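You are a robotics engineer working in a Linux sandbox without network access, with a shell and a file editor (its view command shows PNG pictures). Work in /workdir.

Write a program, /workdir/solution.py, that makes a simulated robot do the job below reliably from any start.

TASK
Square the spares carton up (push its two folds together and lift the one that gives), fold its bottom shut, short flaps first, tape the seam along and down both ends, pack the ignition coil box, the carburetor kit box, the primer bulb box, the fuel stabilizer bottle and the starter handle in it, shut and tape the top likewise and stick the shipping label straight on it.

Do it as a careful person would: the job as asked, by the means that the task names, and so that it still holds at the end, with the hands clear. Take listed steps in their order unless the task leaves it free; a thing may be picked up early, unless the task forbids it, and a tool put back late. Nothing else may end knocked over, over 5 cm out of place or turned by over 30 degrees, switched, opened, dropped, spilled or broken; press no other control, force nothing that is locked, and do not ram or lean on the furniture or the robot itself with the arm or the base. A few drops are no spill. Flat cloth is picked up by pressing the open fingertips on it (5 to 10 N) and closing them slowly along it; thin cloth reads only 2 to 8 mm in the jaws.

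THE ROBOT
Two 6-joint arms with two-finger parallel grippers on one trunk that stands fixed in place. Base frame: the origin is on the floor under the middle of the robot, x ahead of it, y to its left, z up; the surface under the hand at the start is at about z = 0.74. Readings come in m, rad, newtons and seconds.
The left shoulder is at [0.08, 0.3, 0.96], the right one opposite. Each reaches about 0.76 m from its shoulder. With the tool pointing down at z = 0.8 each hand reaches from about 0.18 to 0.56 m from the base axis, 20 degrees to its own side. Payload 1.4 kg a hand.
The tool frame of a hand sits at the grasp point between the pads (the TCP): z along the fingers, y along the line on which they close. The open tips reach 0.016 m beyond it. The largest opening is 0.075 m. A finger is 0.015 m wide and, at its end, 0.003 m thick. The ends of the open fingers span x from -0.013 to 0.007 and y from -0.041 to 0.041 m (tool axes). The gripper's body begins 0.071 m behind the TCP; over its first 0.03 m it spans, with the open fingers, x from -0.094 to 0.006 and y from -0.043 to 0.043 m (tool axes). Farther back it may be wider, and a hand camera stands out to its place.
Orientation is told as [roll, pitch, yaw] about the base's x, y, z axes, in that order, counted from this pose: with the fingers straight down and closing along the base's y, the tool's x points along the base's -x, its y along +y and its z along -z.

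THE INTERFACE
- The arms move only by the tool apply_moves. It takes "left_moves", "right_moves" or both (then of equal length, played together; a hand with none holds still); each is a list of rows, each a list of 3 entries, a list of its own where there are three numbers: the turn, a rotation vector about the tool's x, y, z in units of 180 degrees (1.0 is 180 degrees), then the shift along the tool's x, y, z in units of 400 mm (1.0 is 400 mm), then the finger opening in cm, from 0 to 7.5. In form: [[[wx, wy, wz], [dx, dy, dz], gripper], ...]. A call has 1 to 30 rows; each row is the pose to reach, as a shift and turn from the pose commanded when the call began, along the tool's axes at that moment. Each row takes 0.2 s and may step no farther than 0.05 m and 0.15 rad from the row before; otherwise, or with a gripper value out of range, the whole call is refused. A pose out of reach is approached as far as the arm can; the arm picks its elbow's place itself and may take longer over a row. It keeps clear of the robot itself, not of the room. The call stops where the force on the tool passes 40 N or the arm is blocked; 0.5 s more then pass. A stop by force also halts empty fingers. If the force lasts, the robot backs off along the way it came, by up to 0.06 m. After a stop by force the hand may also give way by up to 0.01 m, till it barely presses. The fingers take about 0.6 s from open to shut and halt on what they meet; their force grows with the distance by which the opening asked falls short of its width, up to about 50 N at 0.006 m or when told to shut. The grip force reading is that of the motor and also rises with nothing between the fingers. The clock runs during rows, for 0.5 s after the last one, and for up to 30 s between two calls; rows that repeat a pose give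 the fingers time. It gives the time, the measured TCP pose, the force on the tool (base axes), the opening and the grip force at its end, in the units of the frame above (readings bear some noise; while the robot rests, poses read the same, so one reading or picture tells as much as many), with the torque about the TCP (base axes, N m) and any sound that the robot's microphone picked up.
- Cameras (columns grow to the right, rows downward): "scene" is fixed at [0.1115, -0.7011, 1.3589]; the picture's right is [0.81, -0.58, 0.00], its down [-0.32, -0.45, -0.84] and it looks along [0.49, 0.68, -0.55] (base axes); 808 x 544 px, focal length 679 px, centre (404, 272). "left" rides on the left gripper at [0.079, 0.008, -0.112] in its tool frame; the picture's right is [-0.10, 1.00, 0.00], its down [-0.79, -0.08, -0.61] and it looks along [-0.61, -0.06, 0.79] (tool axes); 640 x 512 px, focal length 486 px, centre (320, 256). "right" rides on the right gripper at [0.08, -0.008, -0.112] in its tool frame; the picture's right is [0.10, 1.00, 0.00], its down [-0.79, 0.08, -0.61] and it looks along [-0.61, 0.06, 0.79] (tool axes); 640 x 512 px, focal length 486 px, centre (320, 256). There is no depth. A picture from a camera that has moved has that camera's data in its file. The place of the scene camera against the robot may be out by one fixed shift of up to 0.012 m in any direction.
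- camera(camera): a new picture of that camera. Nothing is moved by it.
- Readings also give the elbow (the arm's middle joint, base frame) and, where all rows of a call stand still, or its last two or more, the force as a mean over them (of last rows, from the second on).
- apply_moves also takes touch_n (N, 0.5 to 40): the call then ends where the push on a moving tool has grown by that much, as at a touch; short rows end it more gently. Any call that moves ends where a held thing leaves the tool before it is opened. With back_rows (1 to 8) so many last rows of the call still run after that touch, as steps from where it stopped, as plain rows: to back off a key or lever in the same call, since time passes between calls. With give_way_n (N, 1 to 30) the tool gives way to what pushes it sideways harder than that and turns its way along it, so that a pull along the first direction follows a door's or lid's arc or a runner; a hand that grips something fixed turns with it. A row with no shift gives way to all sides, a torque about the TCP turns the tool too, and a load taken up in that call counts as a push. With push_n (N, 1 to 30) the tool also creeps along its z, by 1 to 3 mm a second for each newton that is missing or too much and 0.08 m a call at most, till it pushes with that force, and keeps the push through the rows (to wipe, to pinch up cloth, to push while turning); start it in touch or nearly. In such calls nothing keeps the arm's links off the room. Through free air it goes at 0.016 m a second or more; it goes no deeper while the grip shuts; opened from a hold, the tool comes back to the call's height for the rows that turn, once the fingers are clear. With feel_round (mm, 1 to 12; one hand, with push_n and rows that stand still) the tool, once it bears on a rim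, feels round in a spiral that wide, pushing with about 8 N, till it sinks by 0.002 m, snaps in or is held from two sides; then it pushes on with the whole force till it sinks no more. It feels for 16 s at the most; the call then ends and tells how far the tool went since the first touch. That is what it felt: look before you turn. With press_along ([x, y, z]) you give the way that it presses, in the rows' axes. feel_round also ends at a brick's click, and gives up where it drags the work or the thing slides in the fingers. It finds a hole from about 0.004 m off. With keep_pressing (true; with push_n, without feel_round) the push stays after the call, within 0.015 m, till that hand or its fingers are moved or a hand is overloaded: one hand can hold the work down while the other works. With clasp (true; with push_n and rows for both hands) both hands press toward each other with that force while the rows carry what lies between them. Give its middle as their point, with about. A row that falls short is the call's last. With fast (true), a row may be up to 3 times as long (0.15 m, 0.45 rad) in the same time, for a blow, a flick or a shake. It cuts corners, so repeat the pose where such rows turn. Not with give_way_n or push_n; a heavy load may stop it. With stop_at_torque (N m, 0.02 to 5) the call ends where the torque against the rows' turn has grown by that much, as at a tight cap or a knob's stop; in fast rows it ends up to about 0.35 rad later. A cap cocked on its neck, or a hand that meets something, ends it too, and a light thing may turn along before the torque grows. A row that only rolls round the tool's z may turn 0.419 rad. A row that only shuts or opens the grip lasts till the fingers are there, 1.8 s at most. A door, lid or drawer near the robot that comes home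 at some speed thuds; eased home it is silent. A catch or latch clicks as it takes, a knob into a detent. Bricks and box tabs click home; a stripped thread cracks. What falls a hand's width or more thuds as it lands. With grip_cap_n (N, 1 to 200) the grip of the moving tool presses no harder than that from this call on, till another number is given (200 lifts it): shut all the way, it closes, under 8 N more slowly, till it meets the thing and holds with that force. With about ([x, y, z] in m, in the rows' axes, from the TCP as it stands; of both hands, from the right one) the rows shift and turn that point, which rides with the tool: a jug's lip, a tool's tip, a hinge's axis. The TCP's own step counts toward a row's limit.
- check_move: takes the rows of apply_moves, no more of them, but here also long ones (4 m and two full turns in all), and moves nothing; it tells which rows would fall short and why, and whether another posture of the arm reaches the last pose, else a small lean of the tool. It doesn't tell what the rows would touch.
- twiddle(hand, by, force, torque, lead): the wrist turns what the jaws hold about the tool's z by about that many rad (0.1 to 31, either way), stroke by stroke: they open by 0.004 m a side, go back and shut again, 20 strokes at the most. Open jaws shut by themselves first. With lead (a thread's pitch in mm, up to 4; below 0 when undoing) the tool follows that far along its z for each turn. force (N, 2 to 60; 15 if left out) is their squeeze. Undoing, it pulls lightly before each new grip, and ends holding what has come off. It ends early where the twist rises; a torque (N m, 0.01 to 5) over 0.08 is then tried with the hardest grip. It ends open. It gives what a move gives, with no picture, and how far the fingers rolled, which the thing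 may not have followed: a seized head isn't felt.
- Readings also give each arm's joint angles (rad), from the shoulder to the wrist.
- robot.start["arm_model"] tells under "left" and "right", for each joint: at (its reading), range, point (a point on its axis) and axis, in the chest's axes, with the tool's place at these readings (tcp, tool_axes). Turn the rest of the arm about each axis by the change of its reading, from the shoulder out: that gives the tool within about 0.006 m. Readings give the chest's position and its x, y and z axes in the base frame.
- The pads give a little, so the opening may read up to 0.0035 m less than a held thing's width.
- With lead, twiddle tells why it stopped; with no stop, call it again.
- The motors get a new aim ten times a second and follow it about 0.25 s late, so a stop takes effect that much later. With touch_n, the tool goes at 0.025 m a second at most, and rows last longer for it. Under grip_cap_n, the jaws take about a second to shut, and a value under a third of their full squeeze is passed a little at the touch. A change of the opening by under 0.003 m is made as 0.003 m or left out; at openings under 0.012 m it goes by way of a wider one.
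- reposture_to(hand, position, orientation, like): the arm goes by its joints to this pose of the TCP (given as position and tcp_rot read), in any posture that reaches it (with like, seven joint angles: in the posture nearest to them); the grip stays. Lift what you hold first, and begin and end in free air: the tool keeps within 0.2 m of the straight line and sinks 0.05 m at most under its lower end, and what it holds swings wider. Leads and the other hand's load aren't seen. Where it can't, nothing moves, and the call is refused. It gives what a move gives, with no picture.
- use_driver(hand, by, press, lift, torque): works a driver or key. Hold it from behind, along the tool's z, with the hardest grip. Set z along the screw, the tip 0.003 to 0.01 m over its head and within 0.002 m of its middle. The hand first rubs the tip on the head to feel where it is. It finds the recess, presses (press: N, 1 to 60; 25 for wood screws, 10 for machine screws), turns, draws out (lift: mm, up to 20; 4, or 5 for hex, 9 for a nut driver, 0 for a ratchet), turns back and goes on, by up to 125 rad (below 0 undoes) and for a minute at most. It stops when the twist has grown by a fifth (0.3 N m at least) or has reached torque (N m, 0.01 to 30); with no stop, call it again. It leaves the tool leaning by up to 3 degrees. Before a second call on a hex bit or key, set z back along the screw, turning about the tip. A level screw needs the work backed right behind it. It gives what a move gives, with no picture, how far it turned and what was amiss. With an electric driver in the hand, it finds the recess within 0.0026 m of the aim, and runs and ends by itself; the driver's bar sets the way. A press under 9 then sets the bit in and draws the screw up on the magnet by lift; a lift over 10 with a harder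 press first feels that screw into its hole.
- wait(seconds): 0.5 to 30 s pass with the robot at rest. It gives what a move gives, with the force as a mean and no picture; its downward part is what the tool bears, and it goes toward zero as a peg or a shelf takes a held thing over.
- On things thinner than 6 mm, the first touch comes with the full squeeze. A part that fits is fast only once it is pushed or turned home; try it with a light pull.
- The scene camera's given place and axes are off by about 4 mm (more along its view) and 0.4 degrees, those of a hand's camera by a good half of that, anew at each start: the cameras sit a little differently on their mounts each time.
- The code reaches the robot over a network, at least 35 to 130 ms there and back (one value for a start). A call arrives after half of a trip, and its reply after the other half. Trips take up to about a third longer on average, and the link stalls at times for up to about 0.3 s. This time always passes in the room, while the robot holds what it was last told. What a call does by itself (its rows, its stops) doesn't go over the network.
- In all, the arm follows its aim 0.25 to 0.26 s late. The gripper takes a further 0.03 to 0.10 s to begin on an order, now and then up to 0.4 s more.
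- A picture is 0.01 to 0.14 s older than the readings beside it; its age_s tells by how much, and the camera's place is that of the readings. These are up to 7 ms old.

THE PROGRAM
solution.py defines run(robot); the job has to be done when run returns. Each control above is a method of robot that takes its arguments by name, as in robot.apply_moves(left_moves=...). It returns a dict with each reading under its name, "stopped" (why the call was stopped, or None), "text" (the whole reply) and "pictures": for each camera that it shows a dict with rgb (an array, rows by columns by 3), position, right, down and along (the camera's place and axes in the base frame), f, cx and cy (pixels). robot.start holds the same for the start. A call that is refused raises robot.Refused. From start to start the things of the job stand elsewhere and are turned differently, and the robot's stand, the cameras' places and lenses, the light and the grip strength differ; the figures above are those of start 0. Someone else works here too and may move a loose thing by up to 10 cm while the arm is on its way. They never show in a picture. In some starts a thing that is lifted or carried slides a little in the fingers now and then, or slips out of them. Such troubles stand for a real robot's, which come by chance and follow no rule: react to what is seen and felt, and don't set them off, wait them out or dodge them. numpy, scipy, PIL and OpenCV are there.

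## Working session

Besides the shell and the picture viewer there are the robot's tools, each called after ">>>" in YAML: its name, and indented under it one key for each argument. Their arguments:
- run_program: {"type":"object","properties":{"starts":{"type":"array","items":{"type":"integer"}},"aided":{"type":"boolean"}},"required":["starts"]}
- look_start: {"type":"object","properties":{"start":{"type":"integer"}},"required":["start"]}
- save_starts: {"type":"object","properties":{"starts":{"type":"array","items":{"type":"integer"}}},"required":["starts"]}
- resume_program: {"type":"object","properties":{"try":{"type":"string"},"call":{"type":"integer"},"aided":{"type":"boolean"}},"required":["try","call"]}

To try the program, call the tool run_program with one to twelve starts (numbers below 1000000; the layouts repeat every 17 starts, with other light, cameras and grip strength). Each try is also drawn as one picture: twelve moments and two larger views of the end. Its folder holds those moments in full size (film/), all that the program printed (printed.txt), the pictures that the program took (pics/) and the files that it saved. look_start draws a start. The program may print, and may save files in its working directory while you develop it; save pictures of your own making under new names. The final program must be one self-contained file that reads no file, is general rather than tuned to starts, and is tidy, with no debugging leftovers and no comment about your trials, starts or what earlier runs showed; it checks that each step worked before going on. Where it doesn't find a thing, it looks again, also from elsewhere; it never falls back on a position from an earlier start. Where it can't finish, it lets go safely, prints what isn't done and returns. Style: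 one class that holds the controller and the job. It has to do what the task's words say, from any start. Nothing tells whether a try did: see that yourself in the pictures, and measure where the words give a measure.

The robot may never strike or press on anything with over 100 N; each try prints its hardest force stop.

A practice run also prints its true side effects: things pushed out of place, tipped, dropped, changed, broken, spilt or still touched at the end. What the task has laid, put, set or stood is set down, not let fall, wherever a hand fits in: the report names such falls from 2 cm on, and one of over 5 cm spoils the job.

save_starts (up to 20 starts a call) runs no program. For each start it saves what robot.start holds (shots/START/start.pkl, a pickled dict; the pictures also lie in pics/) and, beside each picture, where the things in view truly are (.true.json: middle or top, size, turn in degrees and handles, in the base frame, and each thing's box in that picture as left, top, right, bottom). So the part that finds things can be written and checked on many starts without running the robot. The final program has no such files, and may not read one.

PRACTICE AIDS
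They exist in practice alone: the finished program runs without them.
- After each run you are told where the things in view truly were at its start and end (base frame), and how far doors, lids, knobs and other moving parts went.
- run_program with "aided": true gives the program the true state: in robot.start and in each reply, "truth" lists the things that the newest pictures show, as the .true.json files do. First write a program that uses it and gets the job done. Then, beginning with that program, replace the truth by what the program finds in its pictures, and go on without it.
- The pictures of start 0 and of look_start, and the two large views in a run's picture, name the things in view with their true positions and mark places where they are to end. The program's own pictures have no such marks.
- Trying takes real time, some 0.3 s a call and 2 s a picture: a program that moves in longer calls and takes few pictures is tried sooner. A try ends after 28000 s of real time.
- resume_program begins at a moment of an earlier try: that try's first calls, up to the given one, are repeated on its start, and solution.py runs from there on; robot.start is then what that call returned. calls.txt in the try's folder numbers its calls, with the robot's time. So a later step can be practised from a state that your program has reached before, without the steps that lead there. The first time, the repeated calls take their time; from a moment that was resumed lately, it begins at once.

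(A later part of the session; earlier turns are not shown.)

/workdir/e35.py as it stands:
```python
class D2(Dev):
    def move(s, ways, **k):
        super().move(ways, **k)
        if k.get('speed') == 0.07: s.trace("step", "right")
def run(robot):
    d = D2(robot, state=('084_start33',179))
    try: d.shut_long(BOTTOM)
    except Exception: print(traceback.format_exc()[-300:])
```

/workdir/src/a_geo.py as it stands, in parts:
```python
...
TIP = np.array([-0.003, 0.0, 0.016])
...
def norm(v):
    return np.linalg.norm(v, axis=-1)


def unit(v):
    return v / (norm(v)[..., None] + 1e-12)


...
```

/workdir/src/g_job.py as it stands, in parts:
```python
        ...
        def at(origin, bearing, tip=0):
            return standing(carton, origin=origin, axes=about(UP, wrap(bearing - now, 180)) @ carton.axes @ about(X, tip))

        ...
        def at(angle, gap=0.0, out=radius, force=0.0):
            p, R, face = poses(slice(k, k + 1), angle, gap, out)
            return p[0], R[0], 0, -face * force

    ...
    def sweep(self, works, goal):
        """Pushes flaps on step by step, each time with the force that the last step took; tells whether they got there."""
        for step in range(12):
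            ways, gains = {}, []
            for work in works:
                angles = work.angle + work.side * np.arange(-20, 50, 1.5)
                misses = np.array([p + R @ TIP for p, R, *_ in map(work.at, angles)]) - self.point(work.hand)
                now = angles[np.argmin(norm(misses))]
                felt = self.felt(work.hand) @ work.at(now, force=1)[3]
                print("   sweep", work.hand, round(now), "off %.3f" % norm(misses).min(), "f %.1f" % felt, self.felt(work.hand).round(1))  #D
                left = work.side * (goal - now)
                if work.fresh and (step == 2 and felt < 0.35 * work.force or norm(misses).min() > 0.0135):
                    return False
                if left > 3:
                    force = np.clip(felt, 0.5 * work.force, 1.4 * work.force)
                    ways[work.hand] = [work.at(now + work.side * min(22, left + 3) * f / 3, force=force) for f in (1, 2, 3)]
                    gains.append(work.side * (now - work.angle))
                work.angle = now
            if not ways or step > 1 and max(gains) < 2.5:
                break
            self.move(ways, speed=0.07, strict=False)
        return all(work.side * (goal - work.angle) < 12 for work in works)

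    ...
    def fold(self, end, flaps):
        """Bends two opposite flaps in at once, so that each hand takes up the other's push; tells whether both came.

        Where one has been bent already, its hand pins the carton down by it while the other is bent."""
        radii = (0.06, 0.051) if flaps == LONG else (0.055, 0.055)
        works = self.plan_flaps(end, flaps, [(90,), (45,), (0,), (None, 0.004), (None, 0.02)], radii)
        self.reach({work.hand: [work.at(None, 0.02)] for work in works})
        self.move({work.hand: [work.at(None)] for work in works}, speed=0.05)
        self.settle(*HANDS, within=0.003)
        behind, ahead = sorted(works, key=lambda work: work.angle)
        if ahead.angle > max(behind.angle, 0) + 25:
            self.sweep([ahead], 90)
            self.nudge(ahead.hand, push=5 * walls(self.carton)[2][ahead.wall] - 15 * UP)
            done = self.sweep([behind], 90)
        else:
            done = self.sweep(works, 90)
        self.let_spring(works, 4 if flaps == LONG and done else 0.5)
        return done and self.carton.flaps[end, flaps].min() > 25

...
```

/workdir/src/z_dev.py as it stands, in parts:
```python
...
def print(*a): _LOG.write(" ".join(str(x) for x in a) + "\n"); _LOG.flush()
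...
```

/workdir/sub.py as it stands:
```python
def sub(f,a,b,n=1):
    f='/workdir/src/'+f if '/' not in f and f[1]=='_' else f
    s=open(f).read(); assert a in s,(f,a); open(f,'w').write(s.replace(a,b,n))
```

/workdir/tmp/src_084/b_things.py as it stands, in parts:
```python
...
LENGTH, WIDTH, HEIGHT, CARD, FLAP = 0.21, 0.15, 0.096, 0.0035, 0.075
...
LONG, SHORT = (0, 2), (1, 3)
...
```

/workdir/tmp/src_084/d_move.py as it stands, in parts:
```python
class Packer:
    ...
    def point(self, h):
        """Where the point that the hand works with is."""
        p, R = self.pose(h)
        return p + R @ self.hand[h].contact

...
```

View /workdir/v/a.png

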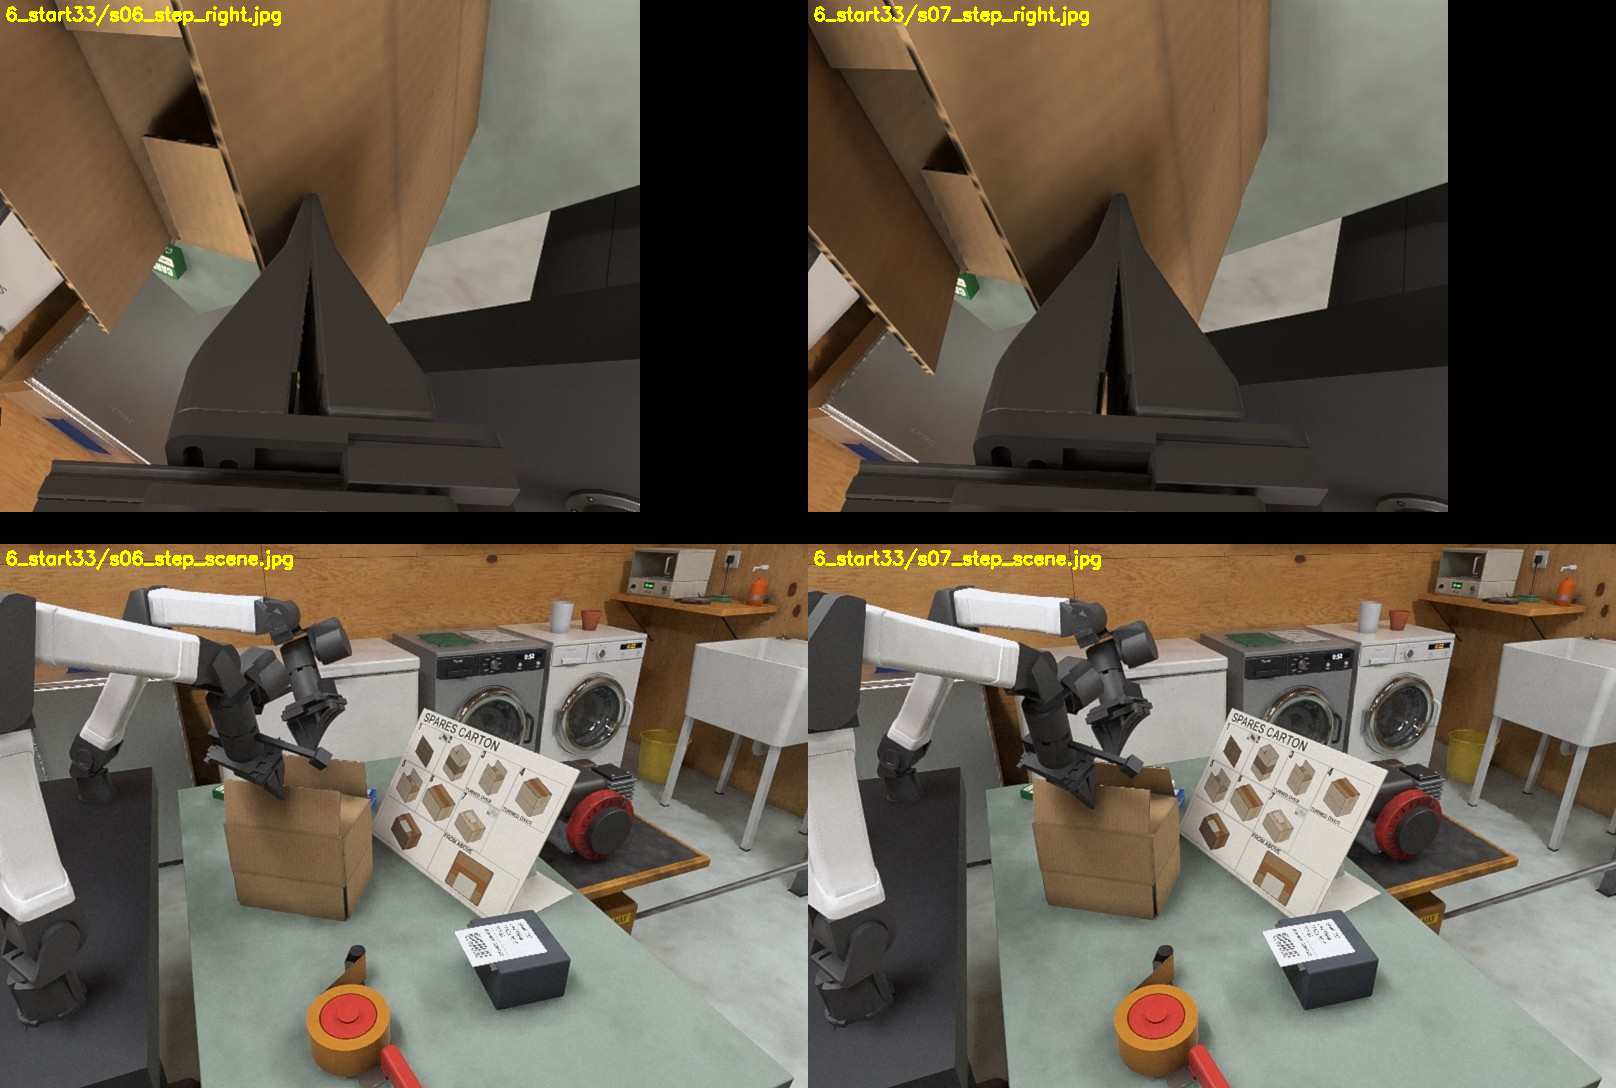

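```bash
cd /workdir
python3 - <<'EOF'
from sub import sub
sub('g_job.py','''        for step in range(12):
            ways, gains = {}, []
            for work in works:
                angles = work.angle + work.side * np.arange(-20, 50, 1.5)
                misses = np.array([p + R @ TIP for p, R, *_ in map(work.at, angles)]) - self.point(work.hand)
                now = angles[np.argmin(norm(misses))]
                felt = self.felt(work.hand) @ work.at(now, force=1)[3]
                print("   sweep", work.hand, round(now), "off %.3f" % norm(misses).min(), "f %.1f" % felt, self.felt(work.hand).round(1))  #D
                left = work.side * (goal - now)
                if work.fresh and (step == 2 and felt < 0.35 * work.force or norm(misses).min() > 0.0135):
                    return False
                if left > 3:
                    force = np.clip(felt, 0.5 * work.force, 1.4 * work.force)
                    ways[work.hand] = [work.at(now + work.side * min(22, left + 3) * f / 3, force=force) for f in (1, 2, 3)]
                    gains.append(work.side * (now - work.angle))
                work.angle = now
''','''        for step in range(16):
            ways, gains = {}, []
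            for work in works:
                angles = work.angle + work.side * np.arange(-20, 50, 1.5)
                misses = np.array([p + R @ TIP for p, R, *_ in map(work.at, angles)]) - self.point(work.hand)
                now, miss = angles[np.argmin(norm(misses))], misses[np.argmin(norm(misses))]
                felt = self.felt(work.hand) @ work.at(now, force=1)[3]
                slid = miss @ unit(work.at(now, out=FLAP)[0] - work.at(now)[0])
                print("   sweep", work.hand, round(now), "off %.3f" % norm(miss), "f %.1f" % felt, self.felt(work.hand).round(1), "slid %.3f" % slid)  #D
                left, young = work.side * (goal - now), work.fresh and work.side * now < 40
                if work.fresh and (step == 3 and felt < 0.35 * work.force or norm(miss) > 0.016):
                    return False
                if left > 3:
                    force = np.clip(felt + 0.2 * work.force * young, 0.5 * work.force, 1.5 * work.force)
                    lead, out = min(14 if young else 22, left + 3), work.radius + np.clip(slid, -0.008, 0.008) * work.fresh
                    ways[work.hand] = [work.at(now + work.side * lead * f / 3, 0, out, force) for f in (1, 2, 3)]
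                    gains.append(work.side * (now - work.angle))
                work.angle = now
''')
sub('g_job.py','radii = (0.06, 0.051) if flaps == LONG else (0.055, 0.055)','radii = (0.058, 0.055) if flaps == LONG else (0.055, 0.055)')
EOF
sed -i 's/s.trace("step", "right")/s.trace("step")/' e35.py; ./b2.sh e35.py
```

```text
(no output)
```

>>> resume_program:
  try: "084_start33"
  call: 179
  aided: true

```text
start 33: the program ran to its end; ended at 437 s after 42 calls; force stops 0; side effects: none; picture: runs/087_start33/film.png
truly, at the start (base frame, m): spares carton middle [0.334, 0.103, 0.742], turned -83.0 degrees; ignition coil box middle [0.621, 0.263, 0.758], turned -125.0 degrees; spares carton inside top [0.293, 0.098, 0.818], turned -83.0 degrees; carburetor kit box middle [0.326, 0.469, 0.752], turned 43.0 degrees; primer bulb box middle [0.5, 0.224, 0.756], turned -19.0 degrees; fuel stabilizer bottle middle [0.627, 0.386, 0.753], turned -25.0 degrees; starter handle middle [0.385, 0.354, 0.75], turned -41.0 degrees; shipping label middle [0.633, -0.36, 0.815], turned -97.0 degrees; spares carton back bottom flap middle [0.267, -0.057, 0.751], turned to 0.0 degrees (shut 90.0, open 0.0); spares carton right bottom flap middle [0.274, -0.086, 0.744], turned to -0.0 degrees (shut 90.0, open 0.0); spares carton back wall middle [0.352, -0.046, 0.751], turned to 178.0 degrees (shut 90.0, open 0.0); spares carton right wall middle [0.356, -0.076, 0.744], turned to 2.0 degrees (shut 90.0, open 0.0); spares carton front bottom flap middle [0.249, 0.092, 0.742], turned to 0.0 degrees (shut 90.0, open 0.0); spares carton left bottom flap middle [0.249, 0.123, 0.748], turned to 0.0 degrees (shut 90.0, open 0.0); spares carton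 back top flap middle [0.438, -0.036, 0.751], turned to 0.0 degrees (shut 90.0, open 0.0); spares carton left wall middle [0.331, 0.133, 0.748], turned to 2.0 degrees (shut 90.0, open 0.0)
truly, at the end (base frame, m): spares carton middle [0.373, -0.082, 0.864], turned -35.0 degrees; ignition coil box middle [0.621, 0.263, 0.758], turned -125.0 degrees; spares carton inside top [0.417, -0.019, 0.906], turned -35.0 degrees; carburetor kit box middle [0.326, 0.469, 0.752], turned 43.0 degrees; primer bulb box middle [0.5, 0.224, 0.756], turned -19.0 degrees; fuel stabilizer bottle middle [0.627, 0.386, 0.753], turned -25.0 degrees; shipping label middle [0.633, -0.36, 0.815], turned -97.0 degrees; spares carton front bottom flap middle [0.389, -0.059, 0.937], turned to 48.5 degrees (shut 90.0, open 0.0); spares carton left bottom flap middle [0.361, 0.019, 0.905], turned to 94.5 degrees (shut 90.0, open 0.0); spares carton left wall middle [0.33, 0.042, 0.864], turned to 89.3 degrees (shut 90.0, open 0.0); spares carton back bottom flap middle [0.445, 0.018, 0.936], turned to 52.1 degrees (shut 90.0, open 0.0); spares carton right bottom flap middle [0.474, -0.058, 0.91], turned to 87.6 degrees (shut 90.0, open 0.0); spares carton back wall middle [0.462, 0.043, 0.864], turned to 90.7 degrees (shut 90.0, open 0.0); spares carton left top flap middle [0.33, 0.042, 0.782], turned to -0.0 degrees (shut 90.0, open 0.0); spares carton right wall middle [0.505, -0.08, 0.864], turned to 89.3 degrees (shut 90.0, open 0.0); spares carton front top flap middle [0.374, -0.081, 0.778], turned to 1.5 degrees (shut 90.0, open 0.0)
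truly, parts that move: spares carton back bottom flap turns from 90 (shut) to 0 (open) degrees: 0 at the start, 0 to 90.3 on the way, 52.1 at the end; spares carton right bottom flap turns from 90 (shut) to 0 (open) degrees: -0 at the start, -0 to 90 on the way, 87.6 at the end; spares carton back wall turns from 90 (shut) to 0 (open) degrees: 178 at the start, 88.1 to 178 on the way, 90.7 at the end; spares carton right wall turns from 90 (shut) to 0 (open) degrees: 2 at the start, 2 to 91.9 on the way, 89.3 at the end; spares carton front bottom flap turns from 90 (shut) to 0 (open) degrees: 0 at the start, 0 to 84 on the way, 48.5 at the end; spares carton left bottom flap turns from 90 (shut) to 0 (open) degrees: 0 at the start, 0 to 94.6 on the way, 94.5 at the end; spares carton back top flap turns from 90 (shut) to 0 (open) degrees: 0 at the start, -1.5 to 1.3 on the way, 1.3 at the end; spares carton left wall turns from 90 (shut) to 0 (open) degrees: 2 at the start, 2 to 91.9 on the way, 89.3 at the end
```

```bash
cd /workdir && cat runs/087_start33/log.txt | grep -v " pt " | cut -c1-130
```

```text
   carry [ 0.42 -0.02] -36 [ 0.  0. -1.] 1.13
   find carton #192 4 0 -1 mm 0.1 deg sk 92/91 0.92 278 | -26 -4 -1 mm -53.0 deg sk 81/91 0.32 260
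   plans [0.73, 0.81]
   sweep left 2 off 0.001 f 0.3 [-0.2 -0.2 -0.2] slid -0.000
   sweep right 5 off 0.001 f -0.1 [ 0.1 -0.2  0.5] slid 0.000
== step #201 at [ 0.418 -0.019  0.864] x -36.5 z [-0. -0. -1.] skew 91 bot [10 84 8 94] top [0 0 0 0]
   sweep left 9 off 0.002 f 4.2 [-2.1 -3.3 -2.1] slid -0.002
   sweep right 18 off 0.001 f 3.2 [ 1.6  2.5 -1.3] slid -0.001
== step #203 at [ 0.419 -0.017  0.864] x -35.4 z [ 0.  0. -1.] skew 91 bot [20 84 17 94] top [0 0 0 0]
   sweep left 16 off 0.003 f 7.4 [-3.2 -5.8 -4. ] slid -0.001
   sweep right 29 off 0.000 f 5.8 [ 2.7  4.  -3.1] slid -0.000
== step #205 at [ 0.416 -0.02   0.864] x -34.9 z [ 0. -0. -1.] skew 90 bot [35 85 28 94] top [2 0 0 0]
   sweep left 29 off 0.003 f 8.5 [-4.  -6.1 -4.4] slid -0.003
   sweep right 42 off 0.001 f 7.1 [ 3.1  4.4 -4.7] slid 0.001
== step #207 at [ 0.415 -0.022  0.864] x -34.8 z [ 0.  0. -1.] skew 90 bot [61 87 45 94] top [3 0 0 0]
   sweep left 45 off 0.004 f 7.8 [-3.4 -4.1 -5.7] slid -0.004
   sweep right 67 off 0.001 f 5.6 [ 1.8  2.  -4.9] slid -0.000
== step #209 at [ 0.415 -0.023  0.864] x -34.8 z [ 0. -0. -1.] skew 90 bot [83 89 69 94] top [4 0 -1 0]
   sweep left 67 off 0.005 f 7.8 [-1.7 -1.4 -7.5] slid -0.004
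   sweep right 91 off 0.001 f 4.7 [-0.1 -0.3 -4.7] slid -0.000
== step #211 at [ 0.416 -0.021  0.864] x -34.9 z [ 0.  0. -1.] skew 90 bot [83 89 89 94] top [2 0 0 0]
   sweep left 86 off 0.001 f 8.5 [-0.3 -0.1 -8.5] slid 0.001
   sweep right 90 off 0.002 f 4.6 [-0.4 -0.5 -4.6] slid -0.002
== step #213 at [ 0.416 -0.021  0.864] x -34.9 z [ 0.  0. -1.] skew 90 bot [83 90 90 94] top [2 0 0 0]
   sweep left 88 off 0.002 f 9.4 [-0.  -0.9 -9.4] slid 0.002
   sweep right 91 off 0.001 f 4.5 [-0.4 -0.5 -4.5] slid -0.001
== bent #214 at [ 0.416 -0.021  0.864] x -34.9 z [ 0.  0. -1.] skew 90 bot [83 90 90 94] top [2 0 0 0]
   find carton #221 4 0 -1 mm 0.3 deg sk 89/89 0.94 270 | 5 0 -1 mm 0.2 deg sk 89/89 0.84 253
```

```bash
cd /workdir; cat src/f_arrange.py
```

```text
    # ------------------------------------------------------------ handling things

    def take(self, h, name, grasp):
        """Grips a thing from above and lifts it."""
        ware, expected = WARES[name], jaw_width(name, grasp)
        self.approach(h, name, (grasp[0] + 0.065 * self.things[name].axes[2], grasp[1]), min(7.5, 100 * expected + 2.5))
        p, R = gripping(self.things[name], grasp)
        self.move({h: [(p + 0.024 * UP, R)]}, speed=0.08)
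        self.settle(h, within=0.002)
        self.move({h: [(p,)]}, speed=0.04, hold=1)
        self.settle(h, within=0.002)
        self.nudge(h, grip=0, hold=5, strict=False, grip_cap_n=ware.squeeze)
        print("   grip", name[:7], self.reading[h + "_width"], self.reading[h + "_grasp_force"])  #D
        thing, width = self.things[name], self.reading[h + "_width"]
        if not -0.006 < width - expected < 0.004:
            self.move({h: [(p, R), (p, R, min(7.5, 100 * width + 2.5))]}, speed=0.04, hold=3, strict=False)
            self.astray = name, h
            if name in SPARES and min(abs(width - ware.size[1:])) < 0.003:
                self.things[name] = lying(name, thing.origin, about(UP, heading(thing.axes[:, 0])) @ about(X, 90 * (thing.axes[2, 2] > 0.5)))
            raise RuntimeError(f"the {name} wasn't gripped as it should be")
        self.homes.setdefault(name, self.things.pop(name))
        self.hold(h, name, grasp)
        self.nudge(h, 0.01 * UP, speed=0.03)
        self.nudge(h, 0.05 * UP, speed=0.08)
        self.see_held(h)

    def put(self, h, goal, rise=0.06):
        """Sets what a hand holds down from above."""
        hand, name = self.hand[h], self.hand[h].load
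        self.travel(h, *gripping(altered(goal, origin=goal.origin + rise * UP), hand.grasp))
        self.see_held(h)
        if rise > 0.06:
            self.check_carton()
        p, R = gripping(goal, hand.grasp)
        for height, speed in ((rise, 0.08), (0.02, 0.08)):
            self.move({h: [(p + height * UP, R)]}, speed=speed)
            self.settle(h, within=0.002)
        self.move({h: [(p + 0.004 * UP,)]}, speed=0.04)
        hand.weight = 0.0
        self.move({h: [(p, R, None, -0.5 * UP)]}, speed=0.03, hold=1)
        self.rep(h)  #D
        along = level(heading(R[:, 0]))
        self.nudge(h, along * ((p + R @ hand.contact - self.point(h)) @ along), speed=0.03, hold=1)
        self.rep(h)  #D
        opening, out = 100 * jaw_width(name, hand.grasp) + 0.9, 0.03 * unit(UP - R[:, 1] * R[2, 1] * (abs(R[2, 1]) > 0.5))
        self.hold(h)
        del self.homes[name]
        self.things[name] = lying(name, goal.origin, about(UP, heading(goal.axes[:, 0])), lowest(moved(SHAPES[name], goal.origin, goal.axes)))
        self.nudge(h, grip=opening, push=ZERO, hold=3)
        self.move({h: [(p + out,)]}, speed=0.05)
        self.move({h: [(p + out + (rise - 0.03) * UP,)]})

    def plan_move(self, name, goal, rise=0.06, leans=(0,)):
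        """Which hand takes a spare to the goal, with which grasp, and how it lands there; None if neither can."""
        spare, thing, plans = SPARES[name], self.things[name], []
        way, end, tilt, ahead, lean, pitch = np.array(list(product(
            (0, 180), (0, 180), (-40, -30, -20, -15, -10, -5, 0, 10, 20, 30, 40), np.unique(np.linspace(*spare.stretch, 5)),
            leans, (0, 7, -7) if len(leans) > 1 else (0,)))).T
        G = about(UP, way) @ about(Y, -tilt) @ about(X, 180)
        g = np.outer(ahead, X) + max(0.005, spare.size[2] - 0.019) * UP - G @ TIP
        A = goal.axes @ about(X, lean) @ about(Y, pitch) @ about(UP, end)
        o = goal.origin + np.outer(np.abs(A[:, 2, :2]) @ spare.size[:2] / 2, UP)
        boxes, table = self.obstacles(name)[1:], FURNITURE[:1]
        take, put = (thing.origin + g @ thing.axes.T, thing.axes @ G), (o + np.einsum("nij,nj->ni", A, g), A @ G)
        costs = 8 * abs(ahead - np.mean(spare.stretch)) + abs(lean) / 100 + abs(tilt) / 300 + abs(pitch) / 50
        for h in HANDS:
            slack = 0.01 * level(heading(thing.origin - COLUMN * vec(1, SIDE[h], 1)))
            stages = [(p + shift, R, boxes, table) for (p, R), shifts in (
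                (put, (ZERO, rise / 3 * UP, rise * UP)), (take, (ZERO, 0.065 * UP + slack))) for shift in shifts]
            k, worth = self.best(h, stages, costs, 100 * spare.width + 0.5)
            if k is not None:
                plans.append(SimpleNamespace(hand=h, grasp=(g[k], G[k]), goal=make_thing(o[k], A[k]), rise=rise, worth=worth))
                print("   move plan", name[:7], h, way[k], end[k], tilt[k], ahead[k], lean[k], pitch[k], round(worth, 2))  #D
        return max(plans, key=lambda plan: plan.worth, default=None)

    def transfer(self, name, plan):
        self.park(OTHER[plan.hand])
        self.take(plan.hand, name, plan.grasp)
        self.put(plan.hand, plan.goal, plan.rise)

    # ------------------------------------------------------------ making room

    def on_table(self, points):
        """How far inside the table's edge points lie."""
        centre, axes, half = self.table
        return (half - np.abs((points - centre) @ axes))[..., :2].min(-1)

    def fixtures(self):
        """The things on the table that mustn't be pushed."""
        return self.obstacles("carton", *SPARES)[len(FURNITURE):]

    def choose_places(self):
        """Where the carton is to stand: across the robot for most work, and slanted for the long flaps and the tape."""
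        def worth(place, usual):
            room = min(box_distance(place.origin, self.fixtures()).min() - 0.175, self.on_table(place.origin) - 0.09, 0)
            return 3 * room - norm(place.origin[:2] - usual)

        def taping_worth(place):
            p, R = zip(*gun_poses(GUN_GRASP, place), *gun_poses(GUN_GRASP, altered(place, origin=place.origin - FLAP * UP)))
            ease = self.ease("right", np.array(p), np.array(R), 2.2, self.obstacles("carton", "tape gun", *SPARES)).min()
            return worth(place, (0.42, -0.02)) + 0.08 * min(ease, 0.6) - abs(heading(place.axes[:, 0]) - 150) / 1000

        places = [standing(make_carton(vec(x, y, 0), about(UP, 90)))
                  for x, y in product(np.arange(0.37, 0.46, 0.01), np.arange(-0.06, 0.09, 0.02))]
        self.across = max(places, key=lambda place: worth(place, (0.39, 0)))
        self.hold("right", "tape gun", GUN_GRASP)
        self.slanted = max((shifted(place, (0, 0, twist)) for place, twist in product(places, (48, 54, 60))), key=taping_worth)
        self.hold("right")
        print("   places", self.across.origin, self.slanted.origin, heading(self.slanted.axes[:, 0]))  #D

    def work_zone(self):
        """Where no spare should lie: round the places of the carton, and behind them."""
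        return [(self.across.origin + 0.2 * X, np.eye(3), vec(0.2, 0.15, 1))] + [
            box for place in (self.across, self.slanted) for box in disc(place.origin, 0.19, 1)]

    def plan_drag(self, name, thing, half, changes, costs):
        """The best way to slide a thing of this half size by one of the changes (x, y, turn), as the changes along it."""
        grid = np.array(list(product(*[np.linspace(-size, size, int(size / 0.015) + 2) for size in half[:2]], [0])))
        grid, shares = grid @ about(UP, heading(thing.axes[:, 0])).T, np.linspace(0, 1, 13)[:, None]
        detours = np.r_[[ZERO], np.random.default_rng(0).normal(0, vec(0.05, 0.05, 15 * changes[:, 2].any()), (40, 3))]
        loose = self.obstacles(name, "tape gun", "label feeder", "leaflet")[len(FURNITURE):]
        found, least = None, np.inf
        for k in np.argsort(costs):
            if costs[k] < least:
                paths = shares * changes[k] + (1 - np.abs(2 * shares - 1)) * detours[:, None]
                middles = (thing.origin + paths) * vec(1, 1, 0) + (TABLE + 0.008) * UP
                points = middles[:, :, None] + (grid @ about(UP, -paths[..., 2].ravel())).reshape(*paths.shape[:2], -1, 3)
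                hard = box_distance(points, self.fixtures()).min((2, 3))
                totals = (costs[k] + norm(detours / vec(0.3, 0.3, 150)) + 0.4 * (box_distance(points, loose).min((1, 2)) < 0.008).sum(1)
                          + 200 * np.maximum(np.minimum(hard[0, 0] - 0.002 + 0.05 * shares.T, 0.02) - hard, 0).max(1)
                          + 100 * np.maximum(0.05 - self.on_table(middles)[:, 4:].min(1), 0))
                if totals.min() < least:
                    found, least = paths[totals.argmin()], totals.min()
        print("   drag plan", name[:7], found[6], found[-1], round(least, 2))  #D
        return found

    def plan_press(self, name, thing, path, options, above=0.05):
        """The tool poses in which the hands press on a thing along its path, or None. An option is {hand: spot from its middle}."""
        flat, boxes = name == "carton", self.obstacles(name)
        body = panels(thing) if flat else moved(SHAPES[name], thing.origin, thing.axes)
        top, turns = vec(*thing.origin[:2], TABLE + (2.5 * CARD if flat else SPARES[name].size[2])), self.turns[self.turns[:, 2, 2] < -0.4]

        def poses(spot, change, R, rise=0.0):
            return touching(top + vec(*change[:2], rise) + about(UP, change[2]) @ spot, UP, R), R

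        def stages_of(option, h):
            stages = []
            for change, rise in [(path[0], above), (path[-1], above)] + [(change, 0) for change in path[::3]]:
                spin = about(UP, change[2])
                stages.append((*poses(option[h], change, turns, rise), boxes, moved(body, top - spin @ top + vec(*change[:2], 0), spin)))
            return stages, 1 + turns[:, 2, 2]

        found, worth = self.share(options, stages_of)
        print("   press", name[:7], found and {h: turns[k][:, 2].round(1) for h, k in found[1].items()}, round(worth, 2))  #D
        return found and {h: [poses(found[0][h], change, turns[k]) for change in path] for h, k in found[1].items()}

    def drag(self, ways, rise):
        """Slides a thing over the table by pressing the fingertips on it; tells whether they have stayed on it."""
        self.move({h: [(way[0][0] + 0.01 * UP, way[0][1])] for h, way in ways.items()}, speed=0.06)
        self.settle(*ways, within=0.002)
        self.move({h: [way[0], (None, None, None, -7 * UP)] for h, way in ways.items()}, speed=0.04, hold=2)
        self.rep(*ways)  #D
        self.move({h: [(*b, None, 7 * (0.3 * unit(b[0] - a[0]) - UP)) for a, b in zip(way, way[1:])] for h, way in ways.items()},
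                  speed=0.05, hold=1, strict=False)
        self.rep(*ways)  #D
        stayed = all(self.pose(h)[0][2] > way[-1][0][2] - 0.014 for h, way in ways.items())
        self.move({h: [(*self.pose(h), None, ZERO), (self.pose(h)[0] + rise * UP,)] for h in ways}, speed=0.06)
        return stayed

    def drag_spare(self, name, path):
        old = self.things[name]
        ways = self.plan_press(name, old, path, [{h: -0.22 * SPARES[name].size[2] * unit(path[1])} for h in HANDS])
        if not ways:
            raise RuntimeError(f"the {name} is out of reach")
        (h, way), = ways.items()
        self.park(OTHER[h])
        self.approach(h, name, ((way[0][0] + 0.05 * UP - old.origin) @ old.axes, old.axes.T @ way[0][1]), 0)
        stayed = self.drag({h: [(p + self.things[name].origin - old.origin, R) for p, R in way]}, 0.05)
        self.things[name] = shifted(old, path[-1 if stayed else 2])
        self.see(name, h)

    def topple(self, name):
        """Lays a spare flat that stands on a narrow side: grips it by its faces and sets it down leaning, so that it tips over."""
        thing, boxes, plans = self.things[name], self.obstacles(name)[1:], []
        top, middle = max(((c[2] + np.abs(R[2]) @ half, c) for c, R, half in moved(SHAPES[name], thing.origin, thing.axes)), key=lambda pair: pair[0])
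        edge = np.cross(thing.axes[:, 2], UP)
        way, tilt = np.array(list(product((0, 180), range(-40, 41, 10)))).T
        R = frame(UP, edge) @ about(UP, way) @ about(Y, -tilt) @ about(X, 180)
        g, G = (vec(*middle[:2], top - 0.017) - R @ TIP - thing.origin) @ thing.axes, thing.axes.T @ R
        for h, spot, lean, twist in product(HANDS, (middle, self.free_spots(name, middle, self.work_zone())[0][0]), (55, -55), (0, 45, -45)):
            goal = lying(name, spot, about(UP, twist) @ about(edge, lean) @ thing.axes)
            stages = [(at.origin + g @ at.axes.T + rise * UP, at.axes @ G, boxes, FURNITURE[:1]) for at in (thing, goal) for rise in (0, 0.065)]
            k, worth = self.best(h, stages, abs(tilt) / 100 + 10 * max(0.08 - box_distance(spot, boxes).min(), 0), 100 * SPARES[name].size[2] + 2)
            if k is not None:
                plans.append(SimpleNamespace(hand=h, grasp=(g[k], G[k]), goal=goal, rise=0.06, worth=worth))
        if not plans:
            raise RuntimeError(f"the {name} can't be laid flat")
        plan = self.good_enough(plans)
        self.transfer(name, plan)
        self.see(name, plan.hand)

    def free_spots(self, name, near, zone):
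        """Handy places for a spare outside the zone, the best first: the place, its bearing from the arm and its cost."""
        side, reach, bearing = np.array(list(product((1, -1), np.arange(0.26, 0.57, 0.05), range(-60, 125, 7)))).T
        spots = np.c_[COLUMN[0] + reach * cos(bearing), side * (COLUMN[1] + reach * sin(bearing)), np.full(len(side), TABLE)]
        room = np.minimum(box_distance(spots, self.obstacles(name)[1:]).min(1), self.on_table(spots) + 0.015)
        costs = (norm(spots - near) + 10 * np.maximum(0.09 - room, 0) + 3 * np.maximum(abs(reach - 0.37) - 0.06, 0)
                 + 0.3 * (side < 0) + (norm(spots - near) < 0.03) + 9 * (room < 0.06))
        inside = box_distance(spots, zone).min(1) < 0.055
        costs = costs + inside * (1 + 2 * norm(spots - spots[np.argmin(costs + 9 * inside)]))
        free = [k for k in np.argsort(costs) if room[k] > 0.06]
        if not free:
            raise RuntimeError(f"there is no room for the {name}")
        return spots[free], (side * bearing)[free], costs[free]

    def bring(self, name, zone):
        """Moves a spare to a handy place outside the zone: carries it where it can be gripped, else drags it."""
        thing = self.things[name]
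        if thing.axes[2, 2] < 0.5:
            return self.topple(name)
        spots, bearings, costs = self.free_spots(name, thing.origin, zone)
        for (spot, bearing), twist in product(zip(spots[:8], bearings) if self.plan_move(name, thing) else [], (0, 45, -45)):
            plan = self.plan_move(name, make_thing(spot, about(UP, bearing + twist)))
            if plan and plan.worth > 0:
                return self.transfer(name, plan)
        shifts = (spots - thing.origin) * vec(1, 1, 0)
        return self.drag_spare(name, self.plan_drag(name, thing, SPARES[name].size / 2, shifts, 3 * costs + 60 * np.maximum(norm(shifts) - 0.25, 0)))

    def plan_sliding(self, carton, patience, above):
        """The path on which the flat carton goes to where both hands get at its folds, and where the hands may press on it."""
        goals = np.array([(*carton.origin[:2], heading(carton.axes[:, 0])),
                          *product(np.arange(0.33, 0.46, 0.03), np.arange(-0.06, 0.13, 0.03), range(-125, -54, 10))])
        changes, costs = wrap(goals - goals[0]), np.abs(wrap(goals - vec(0.38, 0, -85))) @ vec(10, 6, 0.02)
        worths = [self.square_worth(shifted(carton, change)) for change in changes]
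        path = self.plan_drag("carton", carton, FLAT, changes, costs - (norm(changes) == 0) / patience + np.interp(worths, (-3, 0, 0.6), (30, 2, 0)))
        options = [{h: 0.09 * SIDE[h] * level(90 + twist - path[-1][2] / 2) for h in HANDS} for twist in (0, 25, -25)]
        if not path.any() or self.plan_press("carton", carton, path, options, above):
            return path, options
        return self.plan_drag("carton", carton, FLAT, changes[1:] * vec(1, 1, 0), costs[1:]), [{h: ZERO} for h in HANDS]

    def clear(self, zone):
        """Takes all spares out of a zone."""
        for _ in range(12):
            inside = [name for name in SPARES if box_distance(
                self.things[name].origin + SPARES[name].balls[:, :3] @ self.things[name].axes.T, zone).min() < SPARES[name].size[2] / 2]
            print("   astray", inside)  #D
            if not inside:
                return
            self.bring(min(inside, key=lambda name: norm(self.things[name].origin - COLUMN)), zone)
        raise RuntimeError("the work place couldn't be cleared")

    def arrange(self):
        """Clears the work place of spares, and slides the flat carton there."""
        for slides in range(5):
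            flat, rise = opened(self.carton, 2.0), 0.04 + WIDTH * sin(self.carton.skew)
            path, options = self.plan_sliding(flat, 1 / (1 + slides), rise)
            zone = [(c.origin, about(UP, heading(c.axes[:, 0])), FLAT + 0.01) for c in (shifted(flat, change) for change in path)]
            origin, axes, _ = zone[-1]
            self.clear(zone[2:] * bool(path.any()) + [(origin - 0.025 * axes[:, 0], axes, FLAT + vec(0.03, 0.01, 0)),
                                                      (origin - FLAT[0] * axes[:, 0], axes, vec(0.1, 0.07, 1))] + self.work_zone())
            if not path.any():
                return
            ways = self.plan_press("carton", flat, path, options, rise)
            if ways:
                self.reach({h: [(way[0][0] + rise * UP, way[0][1], 0)] for h, way in ways.items()})
                self.drag(ways, rise)
                self.carton, self.maybe = shifted(self.carton, path[-1]), [shifted(flat, path[-1]), self.carton]
                self.see_carton()
        raise RuntimeError("the flat carton couldn't be slid to the work place")
```

```bash
cd /workdir && cat src/i_pack.py src/h_tape.py
```

```text
    # ------------------------------------------------------------ packing

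    def plan_stowing(self, name):
        axes, slot = about(UP, heading(seam(self.carton, 90)[1])), SPARES[name].slot
        goal = make_thing(self.carton.origin - (HEIGHT / 2 - 1.5 * CARD) * UP + axes @ slot, axes)
        return self.plan_move(name, goal, HEIGHT + 0.03 - slot[2], np.sign(slot[1]) * vec(0, 5, 10, 14, 17))

    def packed(self, name):
        return box_distance(self.things[name].origin, [(self.carton.origin, self.carton.axes, vec(LENGTH, WIDTH, 1) / 2)])[0] < 0

    def pack(self, name):
        for tries in range(5):
            if self.packed(name):
                return
            self.stand(TOP, self.across)
            plan = self.things[name].axes[2, 2] > 0.5 and self.plan_stowing(name)
            if plan and (plan.worth > 0.3 or tries):
                self.transfer(name, plan)
                self.trace("packed", plan.hand)  #D
                self.see_carton()
            else:
                self.bring(name, self.work_zone())
        raise RuntimeError(f"the {name} can't be put into the carton")

    # ------------------------------------------------------------ the label

    @staticmethod
    def label_spot(carton, pinch):
        """Where the label is to lie: lengthwise on one of the flaps, with its y away from the end that is pinched."""
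        top, along = seam(carton, 70)
        return make_thing(top + pinch.flap * LABEL_ASIDE * np.cross(along, UP), about(UP, heading(along) - 90))

    def label_pose(self, carton, pinch, angle, rise=0.0, back=0.0):
        """The tool pose in which the label's free end lies on its spot and the label rises from there at this angle."""
        span = 0.99 * (LABEL[1] - pinch.depth)
        place = vec(pinch.aside, LABEL[1] / 2 - span * cos(angle), span * sin(angle) + rise) - back * level(heading(pinch.axes[:, 2]))
        return gripping(self.label_spot(carton, pinch), (place - pinch.axes @ TIP, pinch.axes))

    def plan_label(self, name, bearing):
        """How the right hand pinches the label, by its end or else by a corner, so that it can also lay it on the carton
        when that has this bearing. The fingers meet the label tilted; it then lies in their plane, which slopes as it is laid."""
        thing, feeder, carton = self.things[name], self.things["label feeder"], standing(self.carton, origin=self.across.origin)
        carton = shifted(carton, (0, 0, wrap(bearing - heading(carton.axes[:, 0]), 180)))
        depth, least = (0.022, 14) if name == "label" else (0.014, 28)
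        skew, tilt, flip, slope = np.array(list(product((0, 45, -45, 60, -60, 75, -75), range(least, 50, 7), (0, 180), (12, 20, 28, 35)))).T
        G, flat = (about(UP, skew) @ about(X, -90 - angle) @ about(UP, flip) for angle in (tilt, 0))
        pinches = [SimpleNamespace(aside=0.026 * np.sign(a), depth=depth, flap=1 if a > 0 else -1, slope=b, axes=about(X, -b) @ R)
                   for a, b, R in zip(skew, slope, flat)]
        g, back = LABEL_END + np.outer([pinch.aside for pinch in pinches], X) + depth * Y - G @ TIP, -flat[:, :, 2]
        boxes = self.obstacles("carton", "label feeder", "label", *SPARES) + moved(SHAPES["label feeder"][:1], feeder.origin, feeder.axes)
        stages = [(thing.origin + (g + shift) @ thing.axes.T, thing.axes @ G, boxes + panels(carton)) for shift in (ZERO, 0.04 * back, PEEL)]
        stages += [(*map(np.array, zip(*[self.label_pose(shifted(carton, (0, 0, twist)), pinch, *stage) for pinch in pinches])),
                    boxes, panels(carton)) for stage, twist in product(((45, 0.03), (5,), (5, 0.03, 0.04)), (-4, 4))]
        k, worth = self.best("right", stages, (tilt - least + abs(slope - 28)) / 25 + abs(skew) / 40 + (80 - bearing) / 100, 0)
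        print("   label plan", bearing, k is not None and (skew[k], tilt[k], flip[k], slope[k]), round(worth, 2))  #D
        return SimpleNamespace(worth=worth, place=carton, way=k is not None and (g[k], G[k], back[k], pinches[k]))

    def see_label(self):
        """Looks whether the label juts from the feeder or has dropped against its front, and tells which of the two to go by."""
        feeder, pictures = self.things["label feeder"], [self.photo("scene")]
        edge = vec(*feeder.origin[:2], TABLE) + feeder.axes @ FEEDER_EDGE
        for facing in (-feeder.axes[:, 1], UP):
            pictures += self.view("right", edge, 0.3, facing=facing)
        guesses = [feeder]
        for lean in range(45, 86, 5):
            axes = feeder.axes @ about(X, lean) @ about(UP, 180)
            foot = edge + axes[:, 1] * FEEDER_EDGE[2] / sin(lean)
            guesses.append(make_thing(foot - axes @ (LABEL_END + LABEL[1] * Y), axes))
        self.things.pop("label", None)
        label, share = max((self.match("label", guess, pictures, spread=(0.015, 0.015, 8, 0.008)) for guess in guesses),
                           key=lambda found: found[1])
        print("   label lies", label.origin + label.axes @ LABEL_BOX[0], label.axes[:, 2], round(share, 2), label.seen)  #D
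        if share < 0.5:
            raise RuntimeError("the label is neither on the feeder nor against it")
        if label.axes[2, 2] > 0.9:
            return "label feeder"
        self.things["label"] = label
        return "label"

    def take_label(self, name, place, axes, back, pinch):
        """Pinches the label, coming along its plane, and draws it off the feeder."""
        self.nudge("right", grip=0, hold=6, grip_cap_n=200)
        self.empty_grip = self.reading["right_grasp_force"]
        self.approach("right", name, (place + (pinch.depth + 0.021) * back, axes), 3.0)
        thing = self.things[name]
        self.move({"right": [gripping(thing, (place + (pinch.depth + 0.011) * back, axes))]}, speed=0.04)
        self.settle("right")
        self.move({"right": [gripping(thing, (place, axes))]}, speed=0.04)
        self.trace("at label", "right")  #D
        self.nudge("right", grip=0, hold=5, grip_cap_n=200)
        print("   label grip", self.reading["right_width"], self.reading["right_grasp_force"], self.empty_grip)  #D
        self.trace("pinched", "right")  #D
        self.hold("right", "label")
        self.pinch = pinch
        self.things.pop("label", None)
        self.nudge("right", thing.axes @ PEEL, speed=0.05)
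        self.trace("peeled", "right")  #D
        hanging = np.array(list(product((-0.025 - pinch.aside, 0.025 - pinch.aside), (0.04, 0.07, 0.1), [0]))) @ about(X, pinch.slope + DROOP)
        self.hand["right"].held = np.c_[hanging @ pinch.axes + TIP, np.full(6, 0.015)]

    def lay_label(self):
        """Lands the label's free end, lowers it taut, and lets go while the left hand holds it down."""
        def pose(*stage):
            return self.label_pose(self.carton, self.pinch, *stage)

        spot, boxes, steep = self.label_spot(self.carton, self.pinch), self.obstacles("carton"), self.pinch.slope + DROOP
        (across, along, _), spots = spot.axes.T, touching(spot.origin, UP, self.turns)
        low = arm_balls(self.arm["right"], self.solve("right", *pose(5))[0], hand_balls(-1, 0))
        k, _ = self.best("left", [(spots + x * along + z * UP, self.turns, boxes, panels(self.carton), other)
                                  for x, z, other in ((0.035, 0, low), (0.035, 0.03, low), (-0.05, 0, None))],
                         1 + self.turns[:, :, 2] @ unit(UP + 0.5 * along))
        if k is None:
            raise RuntimeError("the left hand can't press the label on")
        self.travel("right", *pose(steep, 0.03))
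        self.check_carton()
        self.settle("right")
        self.trace("over spot", "right", "left")  #D
        self.move({"right": [pose(angle) for angle in np.linspace(steep, 5, 6)]}, speed=0.04)
        self.hold("right")
        self.travel("left", spots[k] + 0.035 * along + 0.03 * UP, self.turns[k], 0)
        self.move({"left": [(spots[k] + 0.035 * along,), (None, None, None, -6 * UP)]}, speed=0.05)
        self.nudge("right", grip=1.0, hold=2)
        self.move({"right": [pose(5, 0, 0.04), pose(5, 0.04, 0.04)]}, speed=0.04)
        self.park("right")
        way = [(None, None, None, ZERO), (self.aim("left")[0] + 0.008 * UP,)]
        for i, x in enumerate(np.linspace(0.047, -0.047, 6)):
            for y in (0.025, 0, -0.025)[::1 - 2 * (i % 2)]:
                p = spots[k] + x * along + y * across
                way += [(p + gap * UP, None, None, -push * UP) for gap, push in (
                    (0.008, 0), (0, 2.4), (0, 4.8), (0, 4.8), (0, 2.4), (0.008, 0))]
        self.move({"left": way}, speed=0.14)
        self.nudge("left", 0.04 * UP)
        self.trace("labelled", "left")  #D

    def label(self):
        if not self.hand["right"].load:
            name = self.see_label() if self.failures else "label feeder"
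            plan = self.good_enough((self.plan_label(name, bearing) for bearing in range(80, 19, -10)), 0.7)
            if not plan.way:
                raise RuntimeError("the label is out of reach")
            self.stand(TOP, plan.place)
            self.park("left")
            self.take_label(name, *plan.way)
        self.lay_label()

    def check_label(self):
        """Looks whether the label lies straight on the top."""
        self.see_carton()
        guess = self.label_spot(self.carton, self.pinch)
        pictures = [picture for h in HANDS for picture in self.view(h, guess.origin, 0.3, facing=UP)]
        change, share, seen = fit(lambda trial: [(moved([(ZERO, *LABEL_BOX[1:])], **vars(shifted(guess, trial))), "white")],
                                  ZERO, POSE_SPREAD, pictures, FAR, FURNITURE)
        print("   label seen", change, round(share, 2), seen, self.T.get("shipping label", {}).get("yaw"))  #D
        if share < 0.5 or abs(change[2]) > 8:
            raise RuntimeError("the label doesn't lie straight on the carton")

    # ------------------------------------------------------------ taping

    def hold_flaps(self, end, force=15.0):
        """The left hand's open fingers lay both long flaps down, near the end at which the tape will arrive."""
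        top, along = seam(self.carton)
        R = frame(-along * sin(38) - UP * cos(38), along)
        way = [(touching(top + 0.068 * along + (0.056 * cos(a) + gap) * UP, UP, R), R, min(7.5, 200 * (0.076 - 0.056 * sin(a))),
                -UP * push) for a, gap, push in [(35, 0.035, 0), (35, 0.005, 0)] + [(a, 0, (a - 40) / 5) for a in range(45, 91, 9)]]
        self.travel("left", *way[0][:3])
        self.check_carton()
        self.maybe = [self.carton]
        self.move({"left": way[1:] + [(None, None, None, -force * UP)]}, speed=0.04, hold=2)
        flaps = self.carton.flaps.copy()
        flaps[end] = 90
        self.carton = altered(self.carton, flaps=flaps)

    def tape(self, end):
        """Tapes a seam, puts the gun back and looks at the tape."""
        if end not in self.sealed:
            self.roll_tape(end)
        self.park("left")
        if "tape gun" in self.homes:
            if not self.hand["right"].load:
                self.take("right", "tape gun", GUN_GRASP)
            self.put("right", self.homes["tape gun"])
        if not self.tape_is_whole(end):
            self.sealed.discard(end)
            raise RuntimeError("the tape has a gap, or doesn't hold the flaps down")
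        self.runs = 0

    def tape_is_whole(self, end):
        """Whether the flaps stay down, and the tape, which is of a deeper colour than the card, shows all along its way."""
        pictures = self.see_carton()
        if self.carton.flaps[end, LONG].min() < 75:
            return False
        self.carton = altered(bent(self.carton, end, range(4), 90), taped={*self.carton.taped, end})
        (top, along), (far, over, near) = seam(self.carton), tape_way(self.carton)
        for h, (spot, normal) in (("right", far[1:]), ("left", near[::2])):
            pictures += self.view(h, spot, 0.3, facing=normal)
        cells = [(spot - down * UP, normal) for spot, normal in (far[1:], near[::2]) for down in (0, 0.02)]
        cells += [(top + x * along, UP) for x in np.linspace(-0.096, 0.096, 11)]
        depths = [tape_depth(pictures, *cell, np.cross(UP, along), self.obstacles("carton")) for cell in cells]
        print("   tape", f"#{self.n}", np.round(depths, 2))  #D
        return not any(depth < 0.13 for depth in depths)

    def roll_tape(self, end):
        """Rolls the tape on from end to end and cuts it, while the left hand holds the flaps and the carton.

        The roller goes round the edges without pressing, or it would shoot over them. The tape is heard to rip off
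        the roll while it is being laid, and to snap when it is cut."""
        self.stand(end, self.slanted)
        self.park("left")
        self.take("right", "tape gun", GUN_GRASP)
        self.hold_flaps(end)
        self.trace("held")  #D
        (top, along), (far, over, near) = seam(self.carton), tape_way(self.carton)
        across, aside = np.cross(UP, along), (0, 0, 0.007, -0.007)[self.runs % 4]
        shift = aside * across - 0.004 * UP

        def at(spot, normal, gap=0.0, force=0.0, drag=0.0, lean=None):
            p, R = gun_pose(GUN_GRASP, self.carton, spot, normal, gap, lean)
            return p + shift, R, 0, drag * np.cross(across, normal) - force * normal

        def backed(way, **options):
            self.move({"right": way, "left": [(None, None, None, -14 * UP - 0.7 * w[3] * vec(1, 1, 0)) for w in way]},
                      strict=False, **options)

        def touched(spot, normal):
            """How far along the face the roller is from a spot on it; the shift takes up how far it is off its line."""
            off = self.point("right") - shift - spot - ROLLER_RADIUS * normal
            print(f"   #{self.n} run {(spot + off - top) @ along:.3f} {(spot + off - top)[2]:.3f} n {off @ normal * 1e3:.1f} side {(off + shift) @ across * 1e3:.1f} Fn {-self.felt('right') @ normal:.1f} drag {self.felt('right') @ np.cross(across, normal):.1f} sh {(1e3 * shift).round()}")  #D
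            shift[:] += 0.8 * normal * np.clip(off @ normal, -0.008, 0.008) - 0.4 * across * ((off + shift) @ across - aside)
            return off @ np.cross(across, normal)

        def land(spot, normal):
            self.settle("right", within=0.002)
            backed([at(spot, normal, 0.004), at(spot, normal, 0, ROLLER_FORCE)], speed=0.03, hold=2)
            touched(spot, normal)
            backed([at(spot, normal, 0, ROLLER_FORCE)], hold=2)

        def roll(goal, normal):
            """Rolls on in steps till it is near the goal, the harder the longer it sticks; gives the spot reached."""
            onward, before, urge = np.cross(across, normal), -9, 0
            for _ in range(20):
                run = touched(goal, normal)
                if run > -0.004:
                    return goal + run * onward
                before, urge = run, (urge + 1) * (run < before + 0.004)
                step = min(0.03, 0.002 - run)
                backed([at(goal + (run + step * f / 3) * onward, normal, 0, ROLLER_FORCE, 1 + min(urge, 6)) for f in (1, 2, 3)], speed=0.05)
            raise RuntimeError("the tape gun doesn't roll on")

        def finish(face, following):
            (_, last, normal), (first, _, onward) = face, following
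            spot, edge = roll(last, normal), last + BRINK * onward
            backed([at(spot, normal), at(spot, normal, 0.006), *[at(edge, normal * cos(a) + onward * sin(a), 0.006) for a in (0, 30, 60, 90)],
                    at(first, onward, 0.006)], speed=0.04)
            land(first, onward)

        self.travel("right", *at(*far[::2], 0.012)[:3])
        self.see_held("right")  #D
        self.heard, self.runs = "", self.runs + 1
        land(*far[::2])
        self.trace("touch")  #D
        finish(far, over)
        roll(top - 0.02 * along, UP)
        self.trace("half")  #D
        if "rip" not in self.sounds():
            raise RuntimeError("the tape didn't stick")
        self.hold_aside([self.balls("right", self.solve("right", *pose)[0]) for pose in gun_poses(GUN_GRASP, self.carton)[5:]])
        finish(over, near)
        spot = roll(*near[1:])
        self.sounds()
        for lean in (-35, -30, -25, -20):
            backed([at(spot, along, 0, ROLLER_FORCE, lean=lean)], speed=0.05)
            if "snap" in self.sounds():
                break
        self.sealed.add(end)
        backed([at(spot, along, lean=lean), at(spot, along, 0.03, lean=lean)], speed=0.04)
        self.move({"left": [(None, None, None, ZERO), (self.aim("left")[0] + 0.03 * UP,)]}, speed=0.06)

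    def sounds(self):
        """What has been heard since this was last asked."""
        heard, self.heard = self.heard, ""
        return heard

    def hold_aside(self, gun_ways):
        """The left hand leaves the seam, which the tape holds by now, and presses on the carton beside it."""
        (top, along), (p, R) = seam(self.carton), self.aim("left")
        side, boxes = np.cross(along, UP), self.obstacles("carton")
        self.move({"left": [(p, R, None, ZERO), (p + 0.012 * UP,), (p + 0.012 * UP + 0.04 * side - 0.04 * R[:, 2],)]}, speed=0.06)
        spots = touching(top + 0.055 * side - 0.03 * along, UP, self.turns)
        k, _ = self.best("left", [(spots + rise * UP, self.turns, boxes, panels(self.carton), other)
                                  for rise, other in [(0.03, gun_ways[0])] + [(0, other) for other in gun_ways]],
                         0.5 * (1 + self.turns[:, 2, 2]))
        if k is None:
            raise RuntimeError("the left hand can't hold the carton beside the seam")
        self.travel("left", spots[k] + 0.03 * UP, self.turns[k], 0)
        self.move({"left": [(spots[k],), (None, None, None, -12 * UP)]}, speed=0.05)
```

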